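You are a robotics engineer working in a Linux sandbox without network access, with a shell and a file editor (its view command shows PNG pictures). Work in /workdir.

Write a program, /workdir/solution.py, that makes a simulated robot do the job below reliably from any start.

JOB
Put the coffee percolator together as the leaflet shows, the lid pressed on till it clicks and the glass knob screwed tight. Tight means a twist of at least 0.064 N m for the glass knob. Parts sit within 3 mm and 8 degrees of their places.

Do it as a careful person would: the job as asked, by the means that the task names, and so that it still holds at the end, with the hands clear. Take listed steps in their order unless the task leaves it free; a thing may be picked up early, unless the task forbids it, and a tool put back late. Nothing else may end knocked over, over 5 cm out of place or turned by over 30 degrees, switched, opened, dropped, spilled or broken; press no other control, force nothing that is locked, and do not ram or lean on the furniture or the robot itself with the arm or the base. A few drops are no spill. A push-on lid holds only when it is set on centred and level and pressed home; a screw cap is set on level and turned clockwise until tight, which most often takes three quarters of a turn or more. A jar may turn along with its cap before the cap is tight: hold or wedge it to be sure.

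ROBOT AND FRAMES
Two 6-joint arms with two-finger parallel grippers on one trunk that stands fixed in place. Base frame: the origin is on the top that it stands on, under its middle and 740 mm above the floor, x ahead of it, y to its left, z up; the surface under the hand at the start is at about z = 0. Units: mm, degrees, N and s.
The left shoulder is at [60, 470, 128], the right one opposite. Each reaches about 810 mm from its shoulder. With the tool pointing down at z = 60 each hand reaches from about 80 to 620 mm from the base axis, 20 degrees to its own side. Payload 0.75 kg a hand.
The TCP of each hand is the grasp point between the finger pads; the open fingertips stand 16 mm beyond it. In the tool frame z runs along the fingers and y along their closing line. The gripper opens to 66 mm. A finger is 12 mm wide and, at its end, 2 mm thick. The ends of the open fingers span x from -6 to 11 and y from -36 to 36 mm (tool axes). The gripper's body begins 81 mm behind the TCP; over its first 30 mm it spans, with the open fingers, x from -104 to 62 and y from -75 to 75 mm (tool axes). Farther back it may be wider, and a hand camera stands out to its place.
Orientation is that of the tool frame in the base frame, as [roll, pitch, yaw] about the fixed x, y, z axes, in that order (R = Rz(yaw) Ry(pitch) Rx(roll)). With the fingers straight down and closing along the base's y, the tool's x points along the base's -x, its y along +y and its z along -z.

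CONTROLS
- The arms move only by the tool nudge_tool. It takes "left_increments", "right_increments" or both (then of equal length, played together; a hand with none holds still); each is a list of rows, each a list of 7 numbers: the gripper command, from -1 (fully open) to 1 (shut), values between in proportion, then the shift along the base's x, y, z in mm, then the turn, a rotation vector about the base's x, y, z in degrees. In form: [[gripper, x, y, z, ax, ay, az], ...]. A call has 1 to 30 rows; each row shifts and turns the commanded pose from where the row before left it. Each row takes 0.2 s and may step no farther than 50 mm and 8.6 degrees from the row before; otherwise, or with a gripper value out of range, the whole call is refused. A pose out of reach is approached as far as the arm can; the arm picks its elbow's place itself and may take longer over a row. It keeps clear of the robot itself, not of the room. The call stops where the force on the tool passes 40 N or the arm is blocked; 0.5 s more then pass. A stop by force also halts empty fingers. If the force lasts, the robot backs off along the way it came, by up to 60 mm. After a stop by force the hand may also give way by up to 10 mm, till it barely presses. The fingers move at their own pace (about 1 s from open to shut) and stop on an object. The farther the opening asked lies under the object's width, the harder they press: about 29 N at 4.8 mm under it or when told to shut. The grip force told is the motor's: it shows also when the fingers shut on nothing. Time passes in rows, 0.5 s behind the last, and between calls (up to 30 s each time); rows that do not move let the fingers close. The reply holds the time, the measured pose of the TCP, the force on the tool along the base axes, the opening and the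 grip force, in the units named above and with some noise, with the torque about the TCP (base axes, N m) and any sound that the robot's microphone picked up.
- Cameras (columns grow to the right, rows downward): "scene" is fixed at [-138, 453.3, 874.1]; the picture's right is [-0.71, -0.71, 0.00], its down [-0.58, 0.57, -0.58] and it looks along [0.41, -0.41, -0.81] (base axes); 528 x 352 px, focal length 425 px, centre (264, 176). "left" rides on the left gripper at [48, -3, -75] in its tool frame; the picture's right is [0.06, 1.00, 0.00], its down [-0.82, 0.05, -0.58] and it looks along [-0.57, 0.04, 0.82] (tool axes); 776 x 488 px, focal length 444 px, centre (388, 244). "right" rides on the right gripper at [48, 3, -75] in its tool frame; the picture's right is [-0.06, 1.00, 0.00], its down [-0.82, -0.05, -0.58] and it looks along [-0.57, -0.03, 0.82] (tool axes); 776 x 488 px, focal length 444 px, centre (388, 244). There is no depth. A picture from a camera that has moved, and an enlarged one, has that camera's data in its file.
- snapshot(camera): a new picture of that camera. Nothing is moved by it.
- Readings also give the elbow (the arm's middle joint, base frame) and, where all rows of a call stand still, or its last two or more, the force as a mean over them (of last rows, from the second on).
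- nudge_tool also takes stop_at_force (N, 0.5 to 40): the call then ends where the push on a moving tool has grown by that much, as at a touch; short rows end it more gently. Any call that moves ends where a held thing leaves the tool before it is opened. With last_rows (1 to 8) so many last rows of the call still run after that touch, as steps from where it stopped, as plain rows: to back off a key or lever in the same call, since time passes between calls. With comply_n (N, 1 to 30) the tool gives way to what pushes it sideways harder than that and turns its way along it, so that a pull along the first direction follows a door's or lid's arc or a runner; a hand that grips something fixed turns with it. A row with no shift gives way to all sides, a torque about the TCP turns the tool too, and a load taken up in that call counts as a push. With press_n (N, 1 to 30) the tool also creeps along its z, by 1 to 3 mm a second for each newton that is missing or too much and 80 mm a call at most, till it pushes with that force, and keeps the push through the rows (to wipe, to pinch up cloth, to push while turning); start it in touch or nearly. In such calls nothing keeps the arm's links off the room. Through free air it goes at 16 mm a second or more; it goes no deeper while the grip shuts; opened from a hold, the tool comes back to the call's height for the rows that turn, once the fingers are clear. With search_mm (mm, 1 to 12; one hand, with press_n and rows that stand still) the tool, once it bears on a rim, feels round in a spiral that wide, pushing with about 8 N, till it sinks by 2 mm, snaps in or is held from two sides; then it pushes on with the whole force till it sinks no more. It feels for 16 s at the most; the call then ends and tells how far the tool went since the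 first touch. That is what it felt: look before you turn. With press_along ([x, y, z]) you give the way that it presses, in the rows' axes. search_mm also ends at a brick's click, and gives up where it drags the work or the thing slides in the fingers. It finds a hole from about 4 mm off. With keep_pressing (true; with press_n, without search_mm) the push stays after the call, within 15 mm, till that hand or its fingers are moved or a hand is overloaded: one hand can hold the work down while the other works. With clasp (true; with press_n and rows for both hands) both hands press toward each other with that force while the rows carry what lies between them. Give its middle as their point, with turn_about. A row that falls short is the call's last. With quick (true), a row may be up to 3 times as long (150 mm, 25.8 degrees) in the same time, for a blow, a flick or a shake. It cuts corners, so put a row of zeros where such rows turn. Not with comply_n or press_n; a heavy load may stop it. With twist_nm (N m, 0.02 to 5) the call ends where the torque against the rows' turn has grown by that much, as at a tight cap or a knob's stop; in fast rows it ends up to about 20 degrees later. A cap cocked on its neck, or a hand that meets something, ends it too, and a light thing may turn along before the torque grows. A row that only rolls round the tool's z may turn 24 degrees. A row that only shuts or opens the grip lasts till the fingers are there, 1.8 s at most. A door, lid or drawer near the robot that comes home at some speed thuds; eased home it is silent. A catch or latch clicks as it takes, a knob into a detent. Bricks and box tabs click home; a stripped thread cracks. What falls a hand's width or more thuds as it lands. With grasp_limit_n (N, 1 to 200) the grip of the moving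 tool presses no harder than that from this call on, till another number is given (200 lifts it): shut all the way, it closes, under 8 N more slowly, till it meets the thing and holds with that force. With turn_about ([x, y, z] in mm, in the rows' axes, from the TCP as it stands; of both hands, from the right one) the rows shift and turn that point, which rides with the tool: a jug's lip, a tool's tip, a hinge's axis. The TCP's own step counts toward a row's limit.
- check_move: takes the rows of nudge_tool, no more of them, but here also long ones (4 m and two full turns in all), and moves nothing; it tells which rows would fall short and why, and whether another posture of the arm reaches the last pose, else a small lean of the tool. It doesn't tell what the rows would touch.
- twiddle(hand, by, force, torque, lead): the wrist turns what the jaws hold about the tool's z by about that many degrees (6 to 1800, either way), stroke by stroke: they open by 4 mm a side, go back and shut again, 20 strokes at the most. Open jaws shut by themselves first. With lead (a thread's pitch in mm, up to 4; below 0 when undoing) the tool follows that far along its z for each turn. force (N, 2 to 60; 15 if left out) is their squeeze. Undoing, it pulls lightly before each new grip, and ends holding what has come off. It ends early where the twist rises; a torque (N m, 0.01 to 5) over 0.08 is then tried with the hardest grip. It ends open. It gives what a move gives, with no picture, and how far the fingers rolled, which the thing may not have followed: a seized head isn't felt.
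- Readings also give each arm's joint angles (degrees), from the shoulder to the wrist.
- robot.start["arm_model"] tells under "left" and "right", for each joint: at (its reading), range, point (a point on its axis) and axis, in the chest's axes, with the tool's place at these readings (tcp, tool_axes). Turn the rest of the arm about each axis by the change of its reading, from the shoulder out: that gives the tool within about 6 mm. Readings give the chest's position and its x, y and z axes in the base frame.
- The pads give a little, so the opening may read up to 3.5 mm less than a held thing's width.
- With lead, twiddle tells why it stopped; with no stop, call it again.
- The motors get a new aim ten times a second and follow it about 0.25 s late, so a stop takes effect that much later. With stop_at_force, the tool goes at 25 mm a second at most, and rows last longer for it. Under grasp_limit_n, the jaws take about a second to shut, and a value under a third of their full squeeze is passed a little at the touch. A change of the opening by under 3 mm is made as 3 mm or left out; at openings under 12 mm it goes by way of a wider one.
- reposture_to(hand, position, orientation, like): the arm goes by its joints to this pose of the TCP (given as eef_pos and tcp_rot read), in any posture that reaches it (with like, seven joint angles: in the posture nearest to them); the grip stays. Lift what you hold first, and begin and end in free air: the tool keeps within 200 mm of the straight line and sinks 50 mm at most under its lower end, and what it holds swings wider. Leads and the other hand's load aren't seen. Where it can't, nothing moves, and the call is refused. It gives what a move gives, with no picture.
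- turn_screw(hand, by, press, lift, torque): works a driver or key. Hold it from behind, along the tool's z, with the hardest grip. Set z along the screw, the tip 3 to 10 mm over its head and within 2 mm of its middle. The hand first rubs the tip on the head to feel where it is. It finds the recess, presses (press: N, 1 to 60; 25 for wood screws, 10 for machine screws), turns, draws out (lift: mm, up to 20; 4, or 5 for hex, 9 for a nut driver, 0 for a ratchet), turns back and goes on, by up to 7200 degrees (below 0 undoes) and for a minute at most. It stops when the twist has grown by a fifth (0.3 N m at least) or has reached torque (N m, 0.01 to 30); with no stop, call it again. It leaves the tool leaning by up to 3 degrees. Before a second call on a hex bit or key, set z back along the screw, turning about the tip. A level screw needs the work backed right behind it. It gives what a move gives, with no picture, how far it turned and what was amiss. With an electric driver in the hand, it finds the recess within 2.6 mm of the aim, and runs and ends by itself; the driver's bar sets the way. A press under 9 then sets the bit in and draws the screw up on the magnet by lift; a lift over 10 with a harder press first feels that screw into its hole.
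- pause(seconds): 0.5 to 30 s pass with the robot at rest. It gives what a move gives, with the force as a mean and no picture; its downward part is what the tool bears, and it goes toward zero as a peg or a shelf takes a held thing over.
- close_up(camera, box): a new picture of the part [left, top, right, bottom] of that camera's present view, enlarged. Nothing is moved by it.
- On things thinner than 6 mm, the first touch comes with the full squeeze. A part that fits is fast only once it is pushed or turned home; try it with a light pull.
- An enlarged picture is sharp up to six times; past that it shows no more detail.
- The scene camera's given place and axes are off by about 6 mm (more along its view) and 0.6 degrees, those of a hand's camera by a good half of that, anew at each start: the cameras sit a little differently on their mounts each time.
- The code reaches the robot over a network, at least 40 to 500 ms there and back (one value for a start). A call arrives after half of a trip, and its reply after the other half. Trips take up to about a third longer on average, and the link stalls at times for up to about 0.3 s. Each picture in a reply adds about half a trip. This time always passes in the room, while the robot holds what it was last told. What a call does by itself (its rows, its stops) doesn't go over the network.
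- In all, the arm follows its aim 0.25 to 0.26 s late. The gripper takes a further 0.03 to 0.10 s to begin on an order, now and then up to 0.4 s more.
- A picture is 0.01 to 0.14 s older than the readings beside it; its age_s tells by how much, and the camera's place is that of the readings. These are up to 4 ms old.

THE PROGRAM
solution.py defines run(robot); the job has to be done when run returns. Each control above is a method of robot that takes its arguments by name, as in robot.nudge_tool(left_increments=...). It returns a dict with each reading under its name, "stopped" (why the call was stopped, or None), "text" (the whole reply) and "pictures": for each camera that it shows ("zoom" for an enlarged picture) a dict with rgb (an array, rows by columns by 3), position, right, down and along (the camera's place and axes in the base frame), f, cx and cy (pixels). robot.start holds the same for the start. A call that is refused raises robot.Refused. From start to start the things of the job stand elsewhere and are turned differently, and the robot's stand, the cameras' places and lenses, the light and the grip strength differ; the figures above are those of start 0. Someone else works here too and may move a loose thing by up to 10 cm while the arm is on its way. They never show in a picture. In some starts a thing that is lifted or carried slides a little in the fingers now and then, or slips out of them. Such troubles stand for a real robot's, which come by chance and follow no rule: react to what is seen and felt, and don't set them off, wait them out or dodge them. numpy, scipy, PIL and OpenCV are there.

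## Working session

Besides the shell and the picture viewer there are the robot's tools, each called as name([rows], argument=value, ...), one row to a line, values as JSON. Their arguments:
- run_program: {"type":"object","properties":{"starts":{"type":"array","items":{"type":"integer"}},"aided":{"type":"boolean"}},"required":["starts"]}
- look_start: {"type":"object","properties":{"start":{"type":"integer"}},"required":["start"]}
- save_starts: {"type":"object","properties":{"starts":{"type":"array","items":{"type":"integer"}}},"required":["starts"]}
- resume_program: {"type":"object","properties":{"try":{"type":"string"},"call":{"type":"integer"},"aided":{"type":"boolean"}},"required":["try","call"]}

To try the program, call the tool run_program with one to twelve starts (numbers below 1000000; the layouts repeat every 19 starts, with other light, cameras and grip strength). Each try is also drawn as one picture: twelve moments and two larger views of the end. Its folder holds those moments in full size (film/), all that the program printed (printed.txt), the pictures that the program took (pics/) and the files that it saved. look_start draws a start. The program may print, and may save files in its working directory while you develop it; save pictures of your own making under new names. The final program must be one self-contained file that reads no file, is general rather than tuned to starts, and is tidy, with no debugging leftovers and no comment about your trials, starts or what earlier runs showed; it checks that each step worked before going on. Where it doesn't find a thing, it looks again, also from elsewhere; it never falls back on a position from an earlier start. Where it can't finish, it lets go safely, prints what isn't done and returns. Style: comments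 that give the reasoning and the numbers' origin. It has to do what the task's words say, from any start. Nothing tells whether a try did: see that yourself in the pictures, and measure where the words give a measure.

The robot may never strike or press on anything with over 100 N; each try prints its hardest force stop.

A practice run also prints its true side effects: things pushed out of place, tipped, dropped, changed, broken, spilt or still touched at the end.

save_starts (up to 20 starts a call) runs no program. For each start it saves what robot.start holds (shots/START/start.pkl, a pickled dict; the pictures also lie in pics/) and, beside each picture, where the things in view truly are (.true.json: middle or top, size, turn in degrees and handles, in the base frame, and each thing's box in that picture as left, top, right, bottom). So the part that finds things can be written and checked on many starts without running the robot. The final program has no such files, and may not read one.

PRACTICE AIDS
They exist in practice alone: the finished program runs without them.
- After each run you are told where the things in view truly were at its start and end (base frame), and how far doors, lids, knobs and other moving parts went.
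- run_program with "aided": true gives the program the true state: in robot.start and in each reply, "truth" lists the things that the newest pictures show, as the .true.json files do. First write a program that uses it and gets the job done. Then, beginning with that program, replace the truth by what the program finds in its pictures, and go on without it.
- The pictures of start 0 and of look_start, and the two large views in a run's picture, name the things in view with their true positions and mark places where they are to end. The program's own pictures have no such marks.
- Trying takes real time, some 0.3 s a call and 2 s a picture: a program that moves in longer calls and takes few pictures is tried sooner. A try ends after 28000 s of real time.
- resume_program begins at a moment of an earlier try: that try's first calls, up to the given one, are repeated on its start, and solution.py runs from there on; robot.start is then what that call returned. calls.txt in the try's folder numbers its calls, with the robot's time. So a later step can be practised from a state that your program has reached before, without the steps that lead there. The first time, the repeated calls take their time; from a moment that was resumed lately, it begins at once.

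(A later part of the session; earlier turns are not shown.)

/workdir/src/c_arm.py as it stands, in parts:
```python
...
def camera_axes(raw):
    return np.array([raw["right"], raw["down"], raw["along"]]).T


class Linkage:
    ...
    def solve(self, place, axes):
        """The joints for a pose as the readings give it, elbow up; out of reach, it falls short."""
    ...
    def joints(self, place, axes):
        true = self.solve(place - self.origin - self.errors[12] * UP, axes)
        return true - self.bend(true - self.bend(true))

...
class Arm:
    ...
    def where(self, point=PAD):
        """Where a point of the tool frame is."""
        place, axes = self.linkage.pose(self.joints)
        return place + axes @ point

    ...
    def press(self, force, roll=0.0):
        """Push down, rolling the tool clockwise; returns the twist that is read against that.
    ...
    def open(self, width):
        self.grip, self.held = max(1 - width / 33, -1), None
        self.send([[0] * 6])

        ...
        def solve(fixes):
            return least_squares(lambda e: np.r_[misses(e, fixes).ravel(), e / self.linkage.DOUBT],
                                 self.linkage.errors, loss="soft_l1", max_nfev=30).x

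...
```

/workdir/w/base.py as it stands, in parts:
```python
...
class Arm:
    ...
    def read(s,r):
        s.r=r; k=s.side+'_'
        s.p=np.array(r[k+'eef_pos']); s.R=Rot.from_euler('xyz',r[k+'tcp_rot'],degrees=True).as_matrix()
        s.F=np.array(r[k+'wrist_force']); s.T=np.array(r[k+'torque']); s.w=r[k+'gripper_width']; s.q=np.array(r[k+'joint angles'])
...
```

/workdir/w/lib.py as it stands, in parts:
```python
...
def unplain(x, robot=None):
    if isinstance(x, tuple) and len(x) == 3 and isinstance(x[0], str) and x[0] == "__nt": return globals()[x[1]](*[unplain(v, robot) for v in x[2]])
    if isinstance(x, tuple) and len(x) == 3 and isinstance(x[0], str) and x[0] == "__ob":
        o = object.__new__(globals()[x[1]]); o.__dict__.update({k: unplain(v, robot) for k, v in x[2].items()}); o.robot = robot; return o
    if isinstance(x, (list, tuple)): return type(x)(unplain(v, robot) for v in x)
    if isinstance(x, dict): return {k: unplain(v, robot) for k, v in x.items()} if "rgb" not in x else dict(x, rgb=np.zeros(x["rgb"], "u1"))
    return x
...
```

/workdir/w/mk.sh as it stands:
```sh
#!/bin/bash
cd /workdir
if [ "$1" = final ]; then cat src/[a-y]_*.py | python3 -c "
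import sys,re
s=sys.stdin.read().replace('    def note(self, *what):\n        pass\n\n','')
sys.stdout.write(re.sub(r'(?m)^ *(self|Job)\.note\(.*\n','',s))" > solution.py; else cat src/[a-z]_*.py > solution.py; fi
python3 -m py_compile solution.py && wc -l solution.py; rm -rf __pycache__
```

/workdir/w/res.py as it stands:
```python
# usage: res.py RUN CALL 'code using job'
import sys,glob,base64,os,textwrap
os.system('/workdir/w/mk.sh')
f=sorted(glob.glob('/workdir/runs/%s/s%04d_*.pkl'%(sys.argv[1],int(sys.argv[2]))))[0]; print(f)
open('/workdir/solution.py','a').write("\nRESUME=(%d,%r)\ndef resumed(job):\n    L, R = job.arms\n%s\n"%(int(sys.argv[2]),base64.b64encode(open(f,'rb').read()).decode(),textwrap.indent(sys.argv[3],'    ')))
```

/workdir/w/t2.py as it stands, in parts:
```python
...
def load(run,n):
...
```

run_program(starts=[63,64,65,66,67,68,69,70,71,72,73,74])

```text
start 63: the program ran to its end; ended at 863 s after 502 calls; force stops 0; side effects: none; picture: runs/041_start63/film.png
truly, at the start (base frame, mm): percolator pot middle [256.0, 5.0, 68.0], turned -148.0 degrees; pump stem middle [331.0, 225.0, 73.0], turned -87.0 degrees; coil spring middle [149.0, 314.0, 13.0], turned 42.0 degrees; coffee basket middle [188.0, -223.0, 26.0], turned -88.0 degrees; mesh filter middle [170.0, 226.0, 13.0], turned 119.0 degrees; water spreader middle [276.0, 310.0, 15.0], turned -87.0 degrees; percolator lid middle [325.0, -250.0, 21.0], turned -88.0 degrees; glass knob middle [183.0, -316.0, 21.0], turned 134.0 degrees; percolator leaflet middle [529.0, -23.0, 133.0], turned -93.0 degrees; pump tray middle [243.0, 270.0, 7.0], turned -87.0 degrees; basket tray middle [263.0, -253.0, 6.0], turned -88.0 degrees
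truly, at the end (base frame, mm): percolator pot middle [255.0, 9.0, 68.0], turned -150.0 degrees; pump stem middle [261.0, 11.0, 72.0], turned -114.0 degrees; coffee basket middle [261.0, 12.0, 93.0], turned 169.0 degrees; water spreader middle [261.0, 11.0, 119.0], turned 118.0 degrees; percolator lid middle [261.0, 13.0, 143.0], turned -61.0 degrees; glass knob middle [261.0, 13.0, 169.0], turned 154.0 degrees; pump tray middle [243.0, 270.0, 7.0], turned -87.0 degrees; basket tray middle [263.0, -253.0, 6.0], turned -88.0 degrees
With the filter: the filter is not where it was.
The percolator is put together, the lid clicked home and the knob tight.

start 64: the program ran to its end; ended at 865 s after 509 calls; force stops 0; side effects: none; picture: runs/041_start64/film.png
truly, at the start (base frame, mm): percolator pot middle [208.0, -52.0, 68.0], turned -91.0 degrees; pump stem middle [330.0, 152.0, 73.0], turned -89.0 degrees; coil spring middle [162.0, 263.0, 13.0], turned -174.0 degrees; coffee basket middle [172.0, -238.0, 26.0], turned -90.0 degrees; mesh filter middle [167.0, 174.0, 13.0], turned -18.0 degrees; water spreader middle [278.0, 238.0, 15.0], turned -89.0 degrees; percolator lid middle [320.0, -254.0, 21.0], turned 2.0 degrees; glass knob middle [302.0, -388.0, 16.0], turned -109.0 degrees; pump tray middle [244.0, 200.0, 7.0], turned -89.0 degrees; percolator leaflet middle [530.0, -60.0, 133.0], turned -95.0 degrees; basket tray middle [245.0, -270.0, 6.0], turned -90.0 degrees
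truly, at the end (base frame, mm): percolator pot middle [210.0, -50.0, 68.0], turned -95.0 degrees; pump stem middle [212.0, -43.0, 72.0], turned 100.0 degrees; coffee basket middle [212.0, -43.0, 93.0], turned -126.0 degrees; water spreader middle [212.0, -43.0, 119.0], turned 121.0 degrees; percolator lid middle [211.0, -43.0, 143.0], turned 33.0 degrees; glass knob middle [211.0, -43.0, 169.0], turned -69.0 degrees; pump tray middle [244.0, 200.0, 7.0], turned -89.0 degrees; basket tray middle [245.0, -270.0, 6.0], turned -90.0 degrees
With the filter: the filter is not where it was.
The percolator is put together, the lid clicked home and the knob tight.

start 65: the program ran to its end; ended at 1156 s after 589 calls; force stops 0; side effects: none; picture: runs/041_start65/film.png
truly, at the start (base frame, mm): percolator pot middle [308.0, -41.0, 68.0], turned 50.0 degrees; pump stem middle [387.0, 159.0, 73.0], turned -93.0 degrees; coil spring middle [317.0, 167.0, 13.0], turned -150.0 degrees; coffee basket middle [197.0, -264.0, 26.0], turned -169.0 degrees; mesh filter middle [231.0, 248.0, 13.0], turned -93.0 degrees; water spreader middle [341.0, 249.0, 15.0], turned -93.0 degrees; percolator lid middle [338.0, -277.0, 21.0], turned -86.0 degrees; glass knob middle [261.0, -393.0, 18.0], turned 7.0 degrees; pump tray middle [304.0, 212.0, 7.0], turned -93.0 degrees; basket tray middle [276.0, -281.0, 6.0], turned -86.0 degrees; percolator leaflet middle [568.0, 57.0, 133.0], turned -91.0 degrees
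truly, at the end (base frame, mm): percolator pot middle [312.0, -39.0, 68.0], turned 45.0 degrees; pump stem middle [307.0, -42.0, 72.0], turned -138.0 degrees; coffee basket middle [307.0, -42.0, 93.0], turned 96.0 degrees; water spreader middle [307.0, -42.0, 119.0], turned 127.0 degrees; percolator lid middle [307.0, -44.0, 143.0], turned -67.0 degrees; glass knob middle [307.0, -44.0, 169.0], turned 102.0 degrees; basket tray middle [276.0, -281.0, 6.0], turned -86.0 degrees; pump tray middle [304.0, 212.0, 7.0], turned -93.0 degrees
With the stem: the left arm was stopped: stopped in row 5 (left hand): the held thing left the tool; the commanded pose is now the measured one.
With the lid: the right arm was stopped: stopped in row 6 (right hand): the held thing left the tool; the commanded pose is now the measured one.
The percolator is put together, the lid clicked home and the knob tight.

start 66: the program ran to its end; ended at 873 s after 512 calls; force stops 0; side effects: none; picture: runs/041_start66/film.png
truly, at the start (base frame, mm): percolator pot middle [170.0, 14.0, 68.0], turned -102.0 degrees; pump stem middle [348.0, 209.0, 73.0], turned -86.0 degrees; coil spring middle [300.0, 182.0, 13.0], turned -19.0 degrees; coffee basket middle [169.0, -204.0, 26.0], turned -88.0 degrees; mesh filter middle [192.0, 209.0, 13.0], turned 90.0 degrees; water spreader middle [292.0, 293.0, 15.0], turned -86.0 degrees; percolator lid middle [305.0, -231.0, 21.0], turned -88.0 degrees; glass knob middle [204.0, -306.0, 21.0], turned -61.0 degrees; pump tray middle [260.0, 253.0, 7.0], turned -86.0 degrees; percolator leaflet middle [530.0, 35.0, 133.0], turned -86.0 degrees; basket tray middle [243.0, -233.0, 6.0], turned -88.0 degrees
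truly, at the end (base frame, mm): percolator pot middle [179.0, 19.0, 68.0], turned -147.0 degrees; coffee basket middle [184.0, 22.0, 93.0], turned 130.0 degrees; water spreader middle [184.0, 21.0, 119.0], turned 53.0 degrees; percolator lid middle [184.0, 22.0, 143.0], turned 33.0 degrees; glass knob middle [184.0, 22.0, 169.0], turned -51.0 degrees; basket tray middle [243.0, -233.0, 6.0], turned -88.0 degrees; pump tray middle [260.0, 253.0, 7.0], turned -86.0 degrees
The percolator is put together, the lid clicked home and the knob tight.

start 67: the program ran to its end; ended at 753 s after 438 calls; force stops 0; side effects: none; picture: runs/041_start67/film.png
truly, at the start (base frame, mm): percolator pot middle [295.0, -48.0, 68.0], turned -130.0 degrees; pump stem middle [379.0, 138.0, 73.0], turned -97.0 degrees; coffee basket middle [232.0, -303.0, 26.0], turned -81.0 degrees; mesh filter middle [219.0, 174.0, 13.0], turned -35.0 degrees; water spreader middle [340.0, 232.0, 15.0], turned -97.0 degrees; percolator lid middle [370.0, -314.0, 21.0], turned -81.0 degrees; glass knob middle [271.0, -378.0, 21.0], turned 30.0 degrees; pump tray middle [301.0, 198.0, 7.0], turned -97.0 degrees; basket tray middle [309.0, -323.0, 6.0], turned -81.0 degrees; percolator leaflet middle [579.0, -33.0, 133.0], turned -89.0 degrees
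truly, at the end (base frame, mm): percolator pot middle [294.0, -45.0, 68.0], turned -135.0 degrees; pump stem middle [299.0, -41.0, 72.0], turned -121.0 degrees; coffee basket middle [299.0, -41.0, 93.0], turned 169.0 degrees; mesh filter middle [299.0, -42.0, 83.0], turned 63.0 degrees; water spreader middle [299.0, -42.0, 119.0], turned 175.0 degrees; percolator lid middle [298.0, -40.0, 143.0], turned -53.0 degrees; glass knob middle [298.0, -40.0, 169.0], turned 55.0 degrees; pump tray middle [301.0, 198.0, 7.0], turned -97.0 degrees; basket tray middle [309.0, -323.0, 6.0], turned -81.0 degrees
The percolator is put together, the lid clicked home and the knob tight.

start 68: the program ran to its end; ended at 982 s after 488 calls; force stops 0; side effects: none; picture: runs/041_start68/film.png
truly, at the start (base frame, mm): percolator pot middle [176.0, -34.0, 68.0], turned -51.0 degrees; pump stem middle [280.0, 140.0, 73.0], turned -90.0 degrees; coil spring middle [148.0, 134.0, 13.0], turned 119.0 degrees; coffee basket middle [122.0, -238.0, 26.0], turned -90.0 degrees; mesh filter middle [120.0, 222.0, 13.0], turned -90.0 degrees; water spreader middle [230.0, 228.0, 15.0], turned -90.0 degrees; percolator lid middle [261.0, -249.0, 21.0], turned -177.0 degrees; glass knob middle [196.0, -387.0, 16.0], turned 126.0 degrees; percolator leaflet middle [457.0, -16.0, 133.0], turned -88.0 degrees; pump tray middle [195.0, 190.0, 7.0], turned -90.0 degrees; basket tray middle [195.0, -270.0, 6.0], turned -90.0 degrees
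truly, at the end (base frame, mm): percolator pot middle [170.0, -33.0, 68.0], turned -60.0 degrees; pump stem middle [168.0, -28.0, 72.0], turned -120.0 degrees; coffee basket middle [167.0, -27.0, 93.0], turned 171.0 degrees; water spreader middle [167.0, -28.0, 119.0], turned 177.0 degrees; percolator lid middle [167.0, -27.0, 143.0], turned -157.0 degrees; glass knob middle [167.0, -27.0, 169.0], turned 141.0 degrees; basket tray middle [195.0, -270.0, 6.0], turned -90.0 degrees; pump tray middle [195.0, 190.0, 7.0], turned -90.0 degrees; percolator leaflet middle [457.0, -16.0, 133.0], turned -88.0 degrees
With the spring: the spring is not where it was.
The percolator is put together, the lid clicked home and the knob tight.

start 69: the program ran to its end; ended at 1195 s after 609 calls; force stops 0; side effects: none; picture: runs/041_start69/film.png
truly, at the start (base frame, mm): percolator pot middle [153.0, 17.0, 68.0], turned 98.0 degrees; pump stem middle [238.0, 189.0, 73.0], turned -92.0 degrees; coil spring middle [174.0, 183.0, 13.0], turned -12.0 degrees; coffee basket middle [67.0, -193.0, 26.0], turned -87.0 degrees; mesh filter middle [75.0, 286.0, 13.0], turned -126.0 degrees; water spreader middle [191.0, 278.0, 15.0], turned -92.0 degrees; percolator lid middle [212.0, -226.0, 21.0], turned -70.0 degrees; glass knob middle [57.0, -293.0, 21.0], turned 30.0 degrees; percolator leaflet middle [424.0, 3.0, 133.0], turned -91.0 degrees; basket tray middle [142.0, -221.0, 6.0], turned -87.0 degrees; pump tray middle [155.0, 242.0, 7.0], turned -92.0 degrees
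truly, at the end (base frame, mm): percolator pot middle [155.0, 18.0, 68.0], turned 97.0 degrees; pump stem middle [157.0, 11.0, 72.0], turned -110.0 degrees; coffee basket middle [157.0, 11.0, 93.0], turned 41.0 degrees; water spreader middle [156.0, 11.0, 119.0], turned 175.0 degrees; percolator lid middle [156.0, 11.0, 143.0], turned 9.0 degrees; glass knob middle [156.0, 11.0, 169.0], turned -7.0 degrees; pump tray middle [155.0, 242.0, 7.0], turned -92.0 degrees; basket tray middle [142.0, -221.0, 6.0], turned -87.0 degrees; percolator leaflet middle [424.0, 3.0, 133.0], turned -91.0 degrees
With the basket: the basket is not where it was.
With the basket: the basket is not where it was.
With the knob: the knob is not where it was.
The percolator is put together, the lid clicked home and the knob tight.

start 70: the program ran to its end; ended at 810 s after 461 calls; force stops 0; side effects: none; picture: runs/041_start70/film.png
truly, at the start (base frame, mm): percolator pot middle [230.0, 22.0, 68.0], turned 26.0 degrees; pump stem middle [330.0, 190.0, 73.0], turned -90.0 degrees; coil spring middle [208.0, 198.0, 13.0], turned -76.0 degrees; coffee basket middle [160.0, -223.0, 26.0], turned 93.0 degrees; mesh filter middle [170.0, 272.0, 13.0], turned -90.0 degrees; water spreader middle [280.0, 278.0, 15.0], turned -90.0 degrees; percolator lid middle [306.0, -226.0, 21.0], turned -103.0 degrees; glass knob middle [283.0, -335.0, 18.0], turned -166.0 degrees; pump tray middle [245.0, 240.0, 7.0], turned -90.0 degrees; percolator leaflet middle [531.0, 76.0, 133.0], turned -86.0 degrees; basket tray middle [245.0, -213.0, 6.0], turned -103.0 degrees
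truly, at the end (base frame, mm): percolator pot middle [230.0, 22.0, 68.0], turned 23.0 degrees; pump stem middle [224.0, 20.0, 72.0], turned -118.0 degrees; coffee basket middle [224.0, 20.0, 93.0], turned -11.0 degrees; water spreader middle [224.0, 20.0, 119.0], turned -76.0 degrees; percolator lid middle [224.0, 20.0, 143.0], turned -79.0 degrees; glass knob middle [224.0, 20.0, 169.0], turned -43.0 degrees; pump tray middle [245.0, 240.0, 7.0], turned -90.0 degrees; basket tray middle [245.0, -213.0, 6.0], turned -103.0 degrees
The percolator is put together, the lid clicked home and the knob tight.

start 71: the program ran to its end; ended at 816 s after 497 calls; force stops 0; side effects: none; picture: runs/041_start71/film.png
truly, at the start (base frame, mm): percolator pot middle [210.0, -47.0, 68.0], turned -23.0 degrees; pump stem middle [283.0, 167.0, 73.0], turned -74.0 degrees; coil spring middle [119.0, 125.0, 13.0], turned -75.0 degrees; coffee basket middle [122.0, -238.0, 26.0], turned -90.0 degrees; mesh filter middle [92.0, 212.0, 13.0], turned 14.0 degrees; water spreader middle [211.0, 238.0, 15.0], turned -74.0 degrees; percolator lid middle [274.0, -252.0, 21.0], turned -10.0 degrees; glass knob middle [145.0, -332.0, 21.0], turned 11.0 degrees; percolator leaflet middle [466.0, -40.0, 133.0], turned -87.0 degrees; pump tray middle [188.0, 192.0, 7.0], turned -74.0 degrees; basket tray middle [195.0, -270.0, 6.0], turned -90.0 degrees
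truly, at the end (base frame, mm): percolator pot middle [207.0, -43.0, 68.0], turned -33.0 degrees; pump stem middle [200.0, -40.0, 72.0], turned -108.0 degrees; coffee basket middle [200.0, -39.0, 93.0], turned -19.0 degrees; water spreader middle [200.0, -40.0, 119.0], turned 3.0 degrees; percolator lid middle [201.0, -40.0, 143.0], turned 4.0 degrees; glass knob middle [201.0, -40.0, 169.0], turned -3.0 degrees; basket tray middle [195.0, -270.0, 6.0], turned -90.0 degrees; pump tray middle [184.0, 196.0, 7.0], turned -76.0 degrees; percolator leaflet middle [466.0, -40.0, 133.0], turned -87.0 degrees
With the spring: the spring is not where it was.
The percolator is put together, the lid clicked home and the knob tight.

start 72: the program ran to its end; ended at 1050 s after 610 calls; force stops 0; side effects: none; picture: runs/041_start72/film.png
truly, at the start (base frame, mm): percolator pot middle [281.0, -35.0, 68.0], turned -119.0 degrees; pump stem middle [381.0, 167.0, 73.0], turned -87.0 degrees; coffee basket middle [238.0, -237.0, 26.0], turned -91.0 degrees; mesh filter middle [218.0, 241.0, 13.0], turned -87.0 degrees; water spreader middle [327.0, 253.0, 15.0], turned -87.0 degrees; percolator lid middle [372.0, -271.0, 21.0], turned -91.0 degrees; glass knob middle [378.0, -382.0, 18.0], turned -156.0 degrees; pump tray middle [294.0, 213.0, 7.0], turned -87.0 degrees; basket tray middle [310.0, -270.0, 6.0], turned -91.0 degrees; percolator leaflet middle [562.0, -78.0, 133.0], turned -89.0 degrees
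truly, at the end (base frame, mm): percolator pot middle [282.0, -31.0, 68.0], turned -120.0 degrees; pump stem middle [286.0, -27.0, 72.0], turned -109.0 degrees; coffee basket middle [286.0, -27.0, 93.0], turned -128.0 degrees; water spreader middle [286.0, -27.0, 119.0], turned 148.0 degrees; percolator lid middle [286.0, -25.0, 143.0], turned -60.0 degrees; glass knob middle [286.0, -25.0, 169.0], turned 32.0 degrees; pump tray middle [294.0, 213.0, 7.0], turned -87.0 degrees; basket tray middle [310.0, -270.0, 6.0], turned -91.0 degrees
With the stem: the place for the stem is not where it was.
With the stem: the stem is not seen in the hand.
With the basket: the right arm was stopped: stopped in row 6 (right hand): the held thing left the tool; the commanded pose is now the measured one.
The percolator is put together, the lid clicked home and the knob tight.

start 73: the program ran to its end; ended at 755 s after 451 calls; force stops 0; side effects: none; picture: runs/041_start73/film.png
truly, at the start (base frame, mm): percolator pot middle [227.0, 14.0, 68.0], turned -151.0 degrees; pump stem middle [326.0, 198.0, 73.0], turned -98.0 degrees; coil spring middle [158.0, 203.0, 13.0], turned -102.0 degrees; coffee basket middle [141.0, -232.0, 26.0], turned 32.0 degrees; mesh filter middle [178.0, 301.0, 13.0], turned -98.0 degrees; water spreader middle [288.0, 292.0, 15.0], turned -98.0 degrees; percolator lid middle [276.0, -214.0, 21.0], turned -91.0 degrees; glass knob middle [199.0, -339.0, 16.0], turned 34.0 degrees; pump tray middle [248.0, 259.0, 7.0], turned -98.0 degrees; percolator leaflet middle [535.0, 42.0, 133.0], turned -84.0 degrees; basket tray middle [214.0, -213.0, 6.0], turned -91.0 degrees
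truly, at the end (base frame, mm): percolator pot middle [227.0, 16.0, 68.0], turned -150.0 degrees; coffee basket middle [233.0, 19.0, 93.0], turned -60.0 degrees; water spreader middle [233.0, 19.0, 119.0], turned -86.0 degrees; percolator lid middle [232.0, 20.0, 143.0], turned 167.0 degrees; glass knob middle [232.0, 20.0, 169.0], turned 54.0 degrees; basket tray middle [214.0, -213.0, 6.0], turned -91.0 degrees; pump tray middle [248.0, 259.0, 7.0], turned -98.0 degrees
The percolator is put together, the lid clicked home and the knob tight.

start 74: the program ran to its end; ended at 1986 s after 1190 calls; force stops 0; side effects: none; picture: runs/041_start74/film.png
truly, at the start (base frame, mm): percolator pot middle [255.0, 7.0, 68.0], turned -55.0 degrees; pump stem middle [333.0, 214.0, 73.0], turned -98.0 degrees; coil spring middle [159.0, 247.0, 13.0], turned -35.0 degrees; coffee basket middle [189.0, -199.0, 26.0], turned -90.0 degrees; mesh filter middle [187.0, 318.0, 13.0], turned -98.0 degrees; water spreader middle [296.0, 308.0, 15.0], turned -98.0 degrees; percolator lid middle [324.0, -233.0, 21.0], turned -90.0 degrees; glass knob middle [179.0, -306.0, 21.0], turned -162.0 degrees; pump tray middle [256.0, 276.0, 7.0], turned -98.0 degrees; percolator leaflet middle [529.0, -25.0, 133.0], turned -86.0 degrees; basket tray middle [262.0, -232.0, 6.0], turned -90.0 degrees
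truly, at the end (base frame, mm): percolator pot middle [257.0, 11.0, 68.0], turned -57.0 degrees; water spreader middle [253.0, 16.0, 119.0], turned 105.0 degrees; percolator lid middle [253.0, 17.0, 143.0], turned -66.0 degrees; glass knob middle [253.0, 17.0, 169.0], turned -36.0 degrees; pump tray middle [256.0, 275.0, 7.0], turned -98.0 degrees; basket tray middle [262.0, -232.0, 6.0], turned -90.0 degrees
With the stem: the left arm was stopped: stopped in row 5 (left hand): the held thing left the tool; the commanded pose is now the measured one.
With the knob: the knob doesn't go in.
With the knob: the knob doesn't go in.
With the knob: the right arm was stopped: stopped in row 7 (right hand): the held thing left the tool; the commanded pose is now the measured one.
The knob has fallen over.
The knob has fallen over.
The percolator is put together, the lid clicked home and the knob tight.
```

```bash
cd /workdir; sed -n '360,502p' runs/041_start66/calls.txt | awk '{printf "%s:%s:%s ", $1,$2,substr($4,1,1)}'; echo; cat w/z.py; ls runs/041_start66/pics | grep png | sort -n | tail -32 | tr '\n' ' '
```

```text
360:617.7:c 361:618.0:c 362:620.0:n 363:621.2:p 364:621.3:c 365:623.5:n 366:625.5:n 367:627.6:n 368:629.6:n 369:630.6:n 370:632.5:n 371:633.7:n 372:635.6:n 373:636.8:p 374:636.9:c 375:637.2:c 376:642.2:n 377:647.1:n 378:652.0:n 379:652.8:n 380:655.5:n 381:656.7:p 382:656.8:c 383:658.0:n 384:661.5:n 385:662.7:p 386:662.9:c 387:664.0:n 388:666.1:n 389:667.1:n 390:668.1:n 391:669.3:p 392:669.4:c 393:670.4:n 394:671.6:n 395:674.3:n 396:680.3:n 397:686.4:n 398:691.9:n 399:693.1:n 400:694.1:n 401:695.2:n 402:696.4:p 403:696.5:c 404:696.8:c 405:698.0:n 406:699.3:p 407:699.4:c 408:699.7:c 409:700.8:n 410:701.9:n 411:702.7:n 412:703.9:p 413:704.0:c 414:704.3:c 415:706.2:n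 416:707.5:p 417:707.6:c 418:707.8:c 419:710.0:n 420:711.6:n 421:713.2:n 422:714.9:n 423:716.5:n 424:718.1:n 425:719.8:n 426:721.4:n 427:723.0:n 428:724.7:n 429:726.4:n 430:727.8:n 431:729.8:n 432:730.9:n 433:732.7:n 434:733.9:n 435:736.6:n 436:737.8:p 437:737.9:c 438:738.2:c 439:739.2:n 440:745.5:n 441:751.8:n 442:758.0:n 443:759.2:p 444:759.4:c 445:760.6:n 446:762.4:n 447:763.4:n 448:764.5:n 449:765.7:p 450:765.8:c 451:767.2:n 452:769.2:n 453:771.1:n 454:772.7:n 455:774.4:n 456:776.0:n 457:777.6:n 458:779.3:n 459:780.3:n 460:781.3:n 461:782.4:n 462:783.4:n 463:784.4:n 464:785.5:n 465:786.5:n 466:787.5:n 467:789.0:n 468:790.4:n 469:791.7:n 470:792.9:n 471:794.2:n 472:795.5:n 473:796.8:n 474:798.1:n 475:799.4:n 476:800.8:n 477:802.8:n 478:803.8:n 479:805.9:n 480:806.9:n 481:811.8:n 482:813.0:p 483:813.1:c 484:813.5:c 485:814.5:n 486:820.7:n 487:827.0:n 488:833.2:n 489:834.5:p 490:834.6:c 491:835.6:n 492:837.5:n 493:838.5:n 494:839.5:n 495:840.8:p 496:840.9:c 497:842.3:n 498:844.3:n 499:845.6:n 500:847.0:n 501:848.1:n 502:850.1:n 
import sys,cv2,glob,os; sys.path.insert(0,'/workdir/w')
from plot import grid
d='/workdir/runs/'+sys.argv[1]+'/pics/'; a,b=map(int,sys.argv[2].split('-'))
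fs=sorted([f for f in os.listdir(d) if f.endswith('.png') and a<=int(f.split('_')[0])<=b], key=lambda f:int(f.split('_')[0]))
ims=[]
for f in fs:
    i=cv2.imread(d+f); cv2.putText(i,f,(5,22),0,.7,(0,255,0),2); ims.append(i)
c=2 if len(ims)<=4 else 3 if len(ims)<=12 else 4
cv2.imwrite('/workdir/w/a.png',grid([cv2.resize(i,None,fx=2/c,fy=2/c,interpolation=cv2.INTER_AREA) for i in ims],c)); print(fs)
366_zoom.png 374_zoom.png 378_zoom.png 382_zoom.png 396_zoom.png 397_zoom.png 402_zoom.png 403_zoom.png 406_zoom.png 417_zoom.png 418_zoom.png 425_zoom.png 430_zoom.png 436_zoom.png 448_zoom.png 449_zoom.png 452_zoom.png 453_zoom.png 458_zoom.png 459_zoom.png 462_zoom.png 463_zoom.png 483_zoom.png 484_zoom.png 490_zoom.png 496_zoom.png 530_zoom.png 531_zoom.png 538_zoom.png 544_zoom.png 557_zoom.png 558_zoom.png 
```

View /workdir/runs/041_start66/film.png

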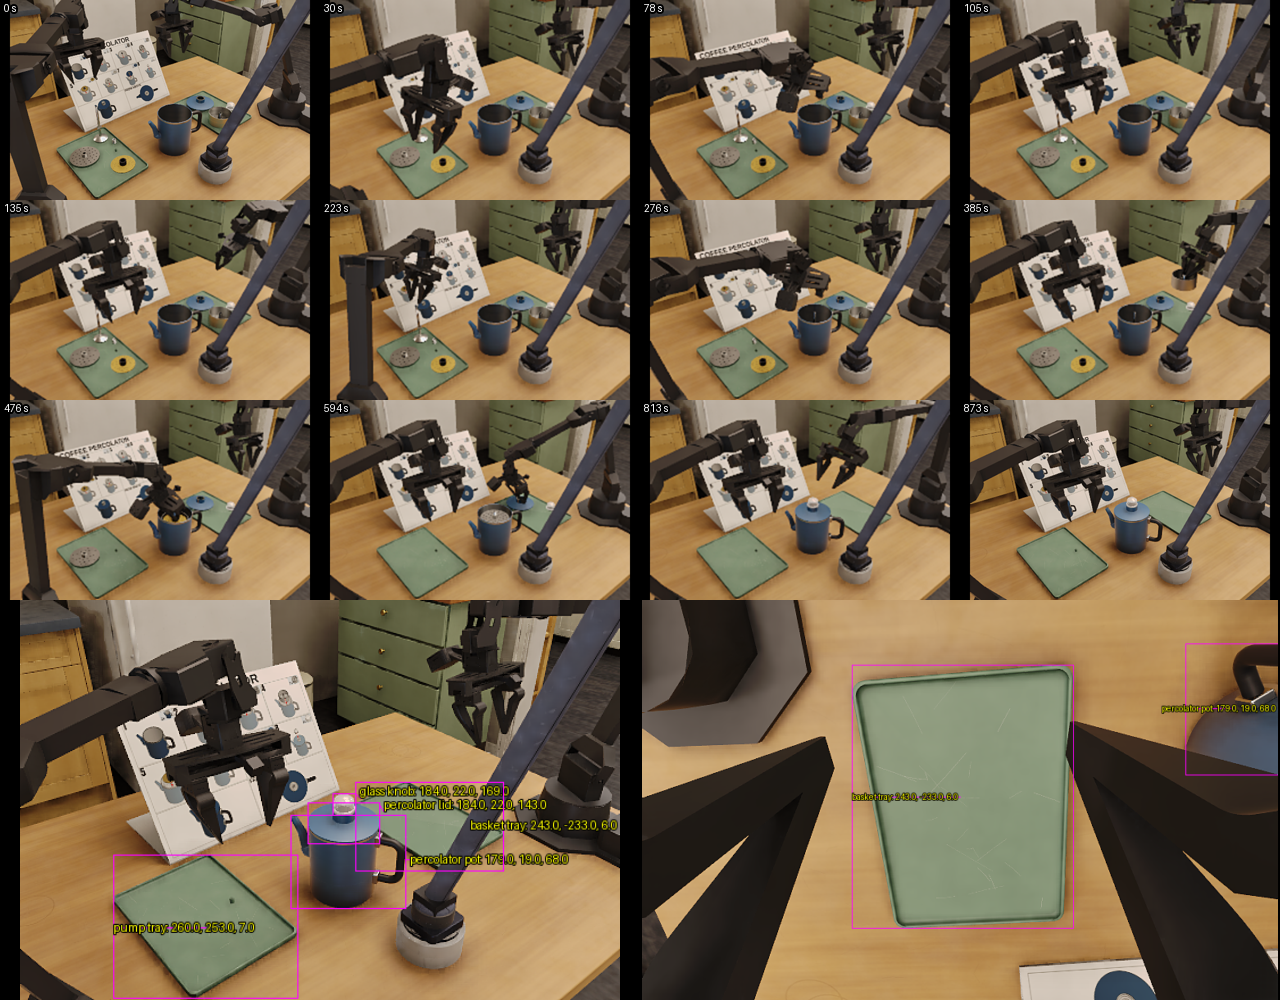

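```bash
cd /workdir; cat > w/tw2.txt <<'E'
def yaws():
    r = job.robot.snapshot(camera="scene"); T = {t["name"][-3:]: t for t in r["truth"]}
    return T["pot"]["centre"], T["pot"]["tilt"], T["pot"]["foot_top_z"], [T[k]["yaw"] for k in ("pot", "lid", "nob") if k in T]
R.read(job.robot.start); R.grip = 1; R.linkage.errors[:] = 0; R.linkage.origin[:] = 0
for k in range(18):
    R.press(12, 5)
    print(round(R.joints[5]), R.reply["right_torque"], R.reply["right_wrist_force"], R.where().round(1), R.reply["stopped"] and R.reply["stopped"][:30], *yaws())
E
python3 w/res.py 035_start28 862 "$(cat w/tw2.txt)"
```

```text
1626 solution.py
/workdir/runs/035_start28/s0862_inspect_knob.pkl
```

resume_program(try="041_start66", call=458, aided=true)

```text
start 66: the program ran to its end; ended at 802 s after 36 calls; force stops 0; side effects: perc knob is still touched; picture: runs/042_start66/film.png
truly, at the start (base frame, mm): percolator pot middle [170.0, 14.0, 68.0], turned -102.0 degrees; pump stem middle [348.0, 209.0, 73.0], turned -86.0 degrees; coil spring middle [300.0, 182.0, 13.0], turned -19.0 degrees; coffee basket middle [169.0, -204.0, 26.0], turned -88.0 degrees; mesh filter middle [192.0, 209.0, 13.0], turned 90.0 degrees; water spreader middle [292.0, 293.0, 15.0], turned -86.0 degrees; percolator lid middle [305.0, -231.0, 21.0], turned -88.0 degrees; glass knob middle [204.0, -306.0, 21.0], turned -61.0 degrees; pump tray middle [260.0, 253.0, 7.0], turned -86.0 degrees; percolator leaflet middle [530.0, 35.0, 133.0], turned -86.0 degrees; basket tray middle [243.0, -233.0, 6.0], turned -88.0 degrees
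truly, at the end (base frame, mm): percolator pot middle [163.0, 21.0, 68.0], turned -151.0 degrees; pump stem middle [168.0, 24.0, 72.0], turned 58.0 degrees; water spreader middle [168.0, 24.0, 119.0], turned 49.0 degrees; percolator lid middle [169.0, 25.0, 143.0], turned 29.0 degrees; glass knob middle [169.0, 25.0, 169.0], turned -55.0 degrees; pump tray middle [260.0, 253.0, 7.0], turned -86.0 degrees; basket tray middle [243.0, -233.0, 6.0], turned -88.0 degrees; percolator leaflet middle [530.0, 35.0, 133.0], turned -86.0 degrees
30 [-0.33, -0.51, 0.07] [-0.4, 1.2, 13.7] [165.3  31.7 172.1] None [167.0, 17.0, 68.0] 0 [0.0, 135.0] [-106.0, 75.0, 27.0]
35 [-0.18, -0.08, 0.08] [1.2, 1.5, 14.8] [165.   31.9 172.1] None [167.0, 17.0, 68.0] 0 [0.0, 135.0] [-106.0, 75.0, 22.0]
40 [-0.34, -0.37, 0.05] [-0.1, 0.0, 14.3] [165.   31.8 172.1] None [167.0, 17.0, 68.0] 0 [0.0, 135.0] [-106.0, 75.0, 17.0]
45 [-0.07, -0.12, 0.11] [0.3, 1.2, 13.6] [164.9  32.  172. ] None [167.0, 17.0, 68.0] 0 [0.0, 135.0] [-106.0, 75.0, 12.0]
50 [-0.67, -0.29, 0.08] [1.2, 4.5, 17.0] [164.8  32.  171.9] None [167.0, 17.0, 68.0] 0 [0.0, 135.0] [-106.0, 75.0, 7.0]
55 [0.42, 0.14, 0.15] [1.9, -1.9, 10.8] [164.6  32.3 171.8] None [167.0, 17.0, 68.0] 0 [0.0, 135.0] [-106.0, 75.0, 2.0]
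60 [-0.57, -0.13, 0.15] [1.6, 2.9, 16.7] [164.7  32.4 171.7] None [167.0, 17.0, 68.0] 0 [0.0, 135.0] [-106.0, 75.0, -3.0]
65 [0.24, -0.08, 0.2] [0.5, -1.2, 11.0] [164.8  32.6 171.4] None [167.0, 17.0, 68.0] 0 [0.0, 135.0] [-106.0, 74.0, -8.0]
69 [-0.1, 0.08, 0.05] [0.0, 0.7, 4.0] [165.2  32.2 171.2] stopped in row 2 (right hand): [167.0, 17.0, 68.0] 0 [0.0, 135.0] [-108.0, 72.0, -12.0]
73 [-0.7, 0.07, 0.36] [2.4, 4.5, 10.7] [166.9  32.2 171.7] None [168.0, 17.0, 68.0] 0 [0.0, 135.0] [-112.0, 68.0, -16.0]
78 [-0.14, -0.05, 0.36] [0.2, -3.4, 6.6] [168.   32.  171.8] None [169.0, 16.0, 68.0] 0 [0.0, 135.0] [-117.0, 63.0, -21.0]
83 [-0.71, 0.08, 0.47] [2.5, 1.2, 14.8] [168.7  31.9 171.9] None [169.0, 17.0, 68.0] 0 [0.0, 135.0] [-121.0, 59.0, -25.0]
88 [0.28, -0.19, 0.37] [-0.2, -5.6, 10.2] [167.5  32.7 171.9] None [167.0, 18.0, 68.0] 0 [0.0, 135.0] [-127.0, 53.0, -31.0]
93 [-0.51, 0.08, 0.48] [1.8, -1.1, 13.9] [167.2  32.9 171.9] None [166.0, 18.0, 68.0] 0 [0.0, 135.0] [-131.0, 49.0, -35.0]
98 [-0.53, 0.07, 0.48] [1.3, 0.0, 13.8] [167.2  32.8 171.9] None [166.0, 18.0, 68.0] 0 [0.0, 135.0] [-136.0, 44.0, -40.0]
103 [0.49, -0.25, 0.24] [-1.1, -5.7, 10.2] [166.3  33.8 171.7] None [165.0, 20.0, 68.0] 0 [0.0, 135.0] [-141.0, 39.0, -45.0]
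108 [-0.83, 0.41, 0.43] [1.3, 2.6, 17.7] [166.6  33.8 171.8] None [165.0, 20.0, 68.0] 0 [0.0, 135.0] [-146.0, 34.0, -50.0]
113 [0.53, -0.37, 0.32] [-1.6, -4.9, 10.2] [165.5  35.1 171.7] None [163.0, 21.0, 68.0] 0 [0.0, 135.0] [-151.0, 29.0, -55.0]
```

```bash
cd /workdir; w/mk.sh final; cmp solution.py w/final_036.py && echo restored
```

```text
1495 solution.py
restored
```

```bash
cd /workdir; awk '$4=="nudge_tool"{printf "%s:%.1f ", $1, $2-t} {t=$2}' runs/042_start66/calls.txt | tr ' ' '\n' | tail -18 | tr '\n' ' '; echo; grep -h ">>.*stopped" runs/040_start4/log.txt | cut -c1-260; python3 - <<'E'
import glob,re
n=0
for f in sorted(glob.glob('runs/0*/log.txt')):
    if f[5:8] not in ('023','024','025','034','035','040'): continue
    s=open(f).read().split('== fasten knob')[1:]
    for k,x in enumerate(s):
        ev=re.findall(r'(>> \d+ nudge_tool stopped[^\n]*\n)?\s*rolled (-?\d+) (\S+)',x); n+=len(ev)
        st=[(l,t,len(ev)-1-i) for i,(a,l,t) in enumerate(ev) if a]
        if st: print(f[5:-8],'stroke',k+1,'of',len(s),'stops (left, twist, steps before the end):',st)
print(n,'steps')
E
```

```text
459:1.0 461:1.1 463:1.1 465:1.1 467:1.1 469:1.2 471:1.1 473:1.1 475:1.5 477:1.1 479:1.1 481:1.2 483:1.1 485:1.2 487:1.1 489:1.1 491:1.2 493:1.2 
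  >> 491 nudge_tool stopped in row 2 (right hand): the torque grew by the amount asked; the commanded pose is now the measured one stopped in row 2 (right hand): the torque grew by the amount asked; the commanded pose is now the measured one
  >> 492 nudge_tool stopped in row 2 (right hand): the torque grew by the amount asked; the commanded pose is now the measured one stopped in row 2 (right hand): the torque grew by the amount asked; the commanded pose is now the measured one
024_start36 stroke 2 of 2 stops (left, twist, steps before the end): [('1', '0.05', 1)]
040_start4 stroke 2 of 2 stops (left, twist, steps before the end): [('-10', '0.04', 3), ('-14', '0.0', 2)]
899 steps
```

```bash
cd /workdir; sed -n '440,720p' runs/041_start74/calls.txt | awk '{printf "%s%s ", ($4=="close_up"?$1:""),substr($4,1,1)}'; echo; python3 - <<'E'
import os
for run in ('041_start74','041_start72'):
    calls=[l.split() for l in open(f'runs/{run}/calls.txt') if l.split() and l.split()[0].isdigit()]
    cu=[int(c[0]) for c in calls if c[-1]=='close_up']
    fs=sorted([int(f.split('_')[0]) for f in os.listdir(f'runs/{run}/pics') if f.endswith('zoom.png')])
    print(run,[(c,f) for c,f in zip(cu,fs) if (440<c<640 if run[-1]=='4' else 75<c<200)])
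E
```

```text
440c n n n n p 446c n n n n n n n n n n n n n p 461c 462c n n n n n n p 470c 471c n n n n n n p 479c 480c n n n n n n p 488c 489c n n n n n n p 497c 498c n n n n n n p 506c 507c n n n n n n p 515c 516c n n n n n n p 524c 525c n p 528c 529c n n n n n n p 537c 538c n n n n n n p 546c 547c n n n n n n p 555c 556c n p 559c 560c n n n n n n p 568c 569c n n n n n n p 577c 578c n n n n n n p 586c 587c n n n n n n p 595c 596c n p 599c 600c n n n n n n p 608c 609c n p 612c 613c n n n n n n p 621c 622c n n n n n n p 630c 631c n n n n n n p 639c 640c n n n n n n p 648c 649c n p 652c 653c n n n p 658c n n n n n n n n n p 669c 670c n n n n n n p 678c 679c n n n n n n p 687c 688c n n n n n n p 696c 697c n n n n n n p 705c 706c n n n n n n p 714c 715c n n n n n 
041_start74 [(446, 493), (461, 509), (462, 510), (470, 518), (471, 519), (479, 528), (480, 529), (488, 537), (489, 538), (497, 546), (498, 547), (506, 555), (507, 556), (515, 564), (516, 565), (524, 574), (525, 575), (528, 578), (529, 579), (537, 587), (538, 588), (546, 596), (547, 597), (555, 605), (556, 606), (559, 609), (560, 610), (568, 619), (569, 620), (577, 628), (578, 629), (586, 637), (587, 638), (595, 646), (596, 647), (599, 650), (600, 651), (608, 659), (609, 660), (612, 663), (613, 664), (621, 673), (622, 674), (630, 682), (631, 683), (639, 691)]
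041_start72 [(76, 98), (82, 106), (86, 110), (91, 115), (105, 131), (106, 132), (107, 133), (110, 136), (111, 137), (112, 138), (115, 141), (116, 142), (117, 143), (118, 144), (126, 153), (127, 154), (130, 157), (134, 161), (135, 162), (138, 166), (142, 170), (143, 171), (146, 174), (154, 183), (155, 184), (158, 187), (161, 190), (162, 191), (167, 197), (177, 208), (178, 209), (179, 210), (180, 211), (183, 214), (184, 215), (185, 216), (190, 222)]
```

```bash
cd /workdir; python3 w/z.py 041_start74 480-547; python3 - <<'E'
exec(open('/workdir/w/lib.py').read())
import json
job=unplain(pickle.load(open('runs/035_start28/s0862_inspect_knob.pkl','rb'))); arm=job.arms[1]
for n in (493,509,518,528,537,546,555,564,574,578,587,596,605,609,619,628,637):
    raw=json.load(open(f'runs/041_start74/pics/{n}_zoom.json')); ca=camera_axes(raw); u,_,v=np.linalg.svd(ca); ca=u@v
    axes=ca@arm.mount[1].T; place=raw['position']-axes@arm.mount[0]
    print(n,place,np.degrees(axes[:2,2]),arm.linkage.solve(place,axes))
E
```

```text
['483_zoom.png', '487_zoom.png', '493_zoom.png', '509_zoom.png', '510_zoom.png', '518_zoom.png', '519_zoom.png', '528_zoom.png', '529_zoom.png', '537_zoom.png', '538_zoom.png', '546_zoom.png', '547_zoom.png']
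493 [ 186.1  -307.02   33.8 ] [ 2.7  -2.61] [ 55.86 -14.12 146.    -4.92  48.87  43.33]
509 [258.44  21.75 206.44] [ 5.33 -0.24] [  69.94   39.31   34.64   -5.26  104.38 -162.71]
518 [257.54  19.39 210.84] [ 4.93 -1.38] [  69.95   40.79   31.04   -5.37  107.7  -163.08]
528 [256.42  18.16 210.79] [ 5.53 -0.45] [  70.11   38.26   35.7    -5.54  104.51 -162.82]
537 [256.59  17.73 209.39] [ 5.49 -0.89] [  70.12   38.58   35.39   -5.66  104.93 -162.75]
546 [257.16  20.44 202.86] [ 5.25 -1.28] [  70.13   39.67   34.7    -5.57  104.98 -163.05]
555 [257.57  20.86 202.81] [ 4.73 -2.74] [  70.11   42.67   29.19   -5.7   109.02 -162.84]
564 [257.31  18.58 205.01] [ 5.01 -1.55] [  69.99   39.73   34.16   -5.45  105.79 -162.85]
574 [257.55  20.08 209.89] [ 5.43 -0.08] [  69.98   38.63   35.2    -5.3   104.33 -162.65]
578 [258.57  20.48 202.  ] [ 5.04 -1.75] [  69.97   40.64   33.1    -5.56  106.1  -162.47]
587 [256.96  19.41 207.34] [ 4.99 -1.1 ] [  70.     39.68   33.77   -5.28  105.81 -162.92]
596 [257.92  21.42 210.42] [5.71 0.35] [  70.04   38.52   35.32   -5.42  103.82 -162.86]
605 [256.63  18.67 204.56] [ 4.93 -1.75] [  70.07   39.94   33.86   -5.45  106.1  -162.53]
609 [257.17  20.91 197.29] [ 4.59 -2.48] [  70.07   41.37   32.68   -5.4   106.65 -162.54]
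619 [257.92  18.86 205.36] [ 5.27 -0.7 ] [  69.92   38.6    36.14   -5.36  104.05 -162.84]
628 [257.61  19.87 205.23] [ 5.15 -0.59] [  69.94   38.86   35.7    -5.21  104.17 -162.7 ]
637 [257.2   20.52 205.82] [ 5.12 -1.64] [  70.13   40.77   32.1    -5.62  106.85 -162.77]
```

View /workdir/w/a.png

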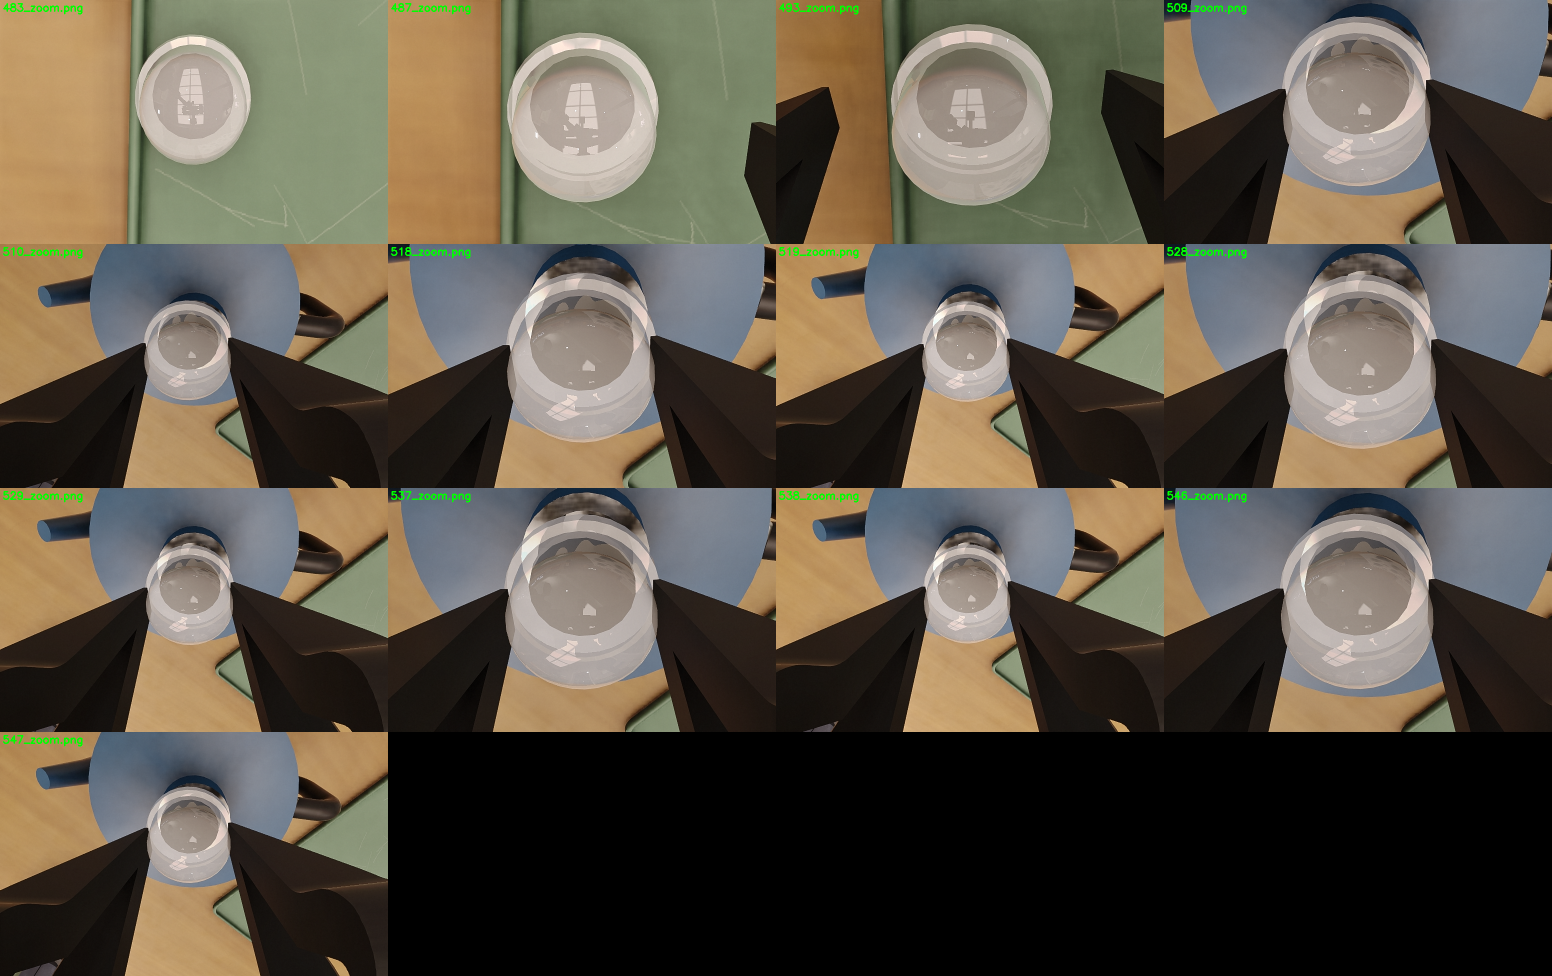

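```bash
cd /workdir; python3 w/z.py 041_start72 115-191
```

```text
['115_zoom.png', '131_zoom.png', '132_zoom.png', '133_zoom.png', '136_zoom.png', '137_zoom.png', '138_zoom.png', '141_zoom.png', '142_zoom.png', '143_zoom.png', '144_zoom.png', '153_zoom.png', '154_zoom.png', '157_zoom.png', '161_zoom.png', '162_zoom.png', '166_zoom.png', '170_zoom.png', '171_zoom.png', '174_zoom.png', '183_zoom.png', '184_zoom.png', '187_zoom.png', '190_zoom.png', '191_zoom.png']
```

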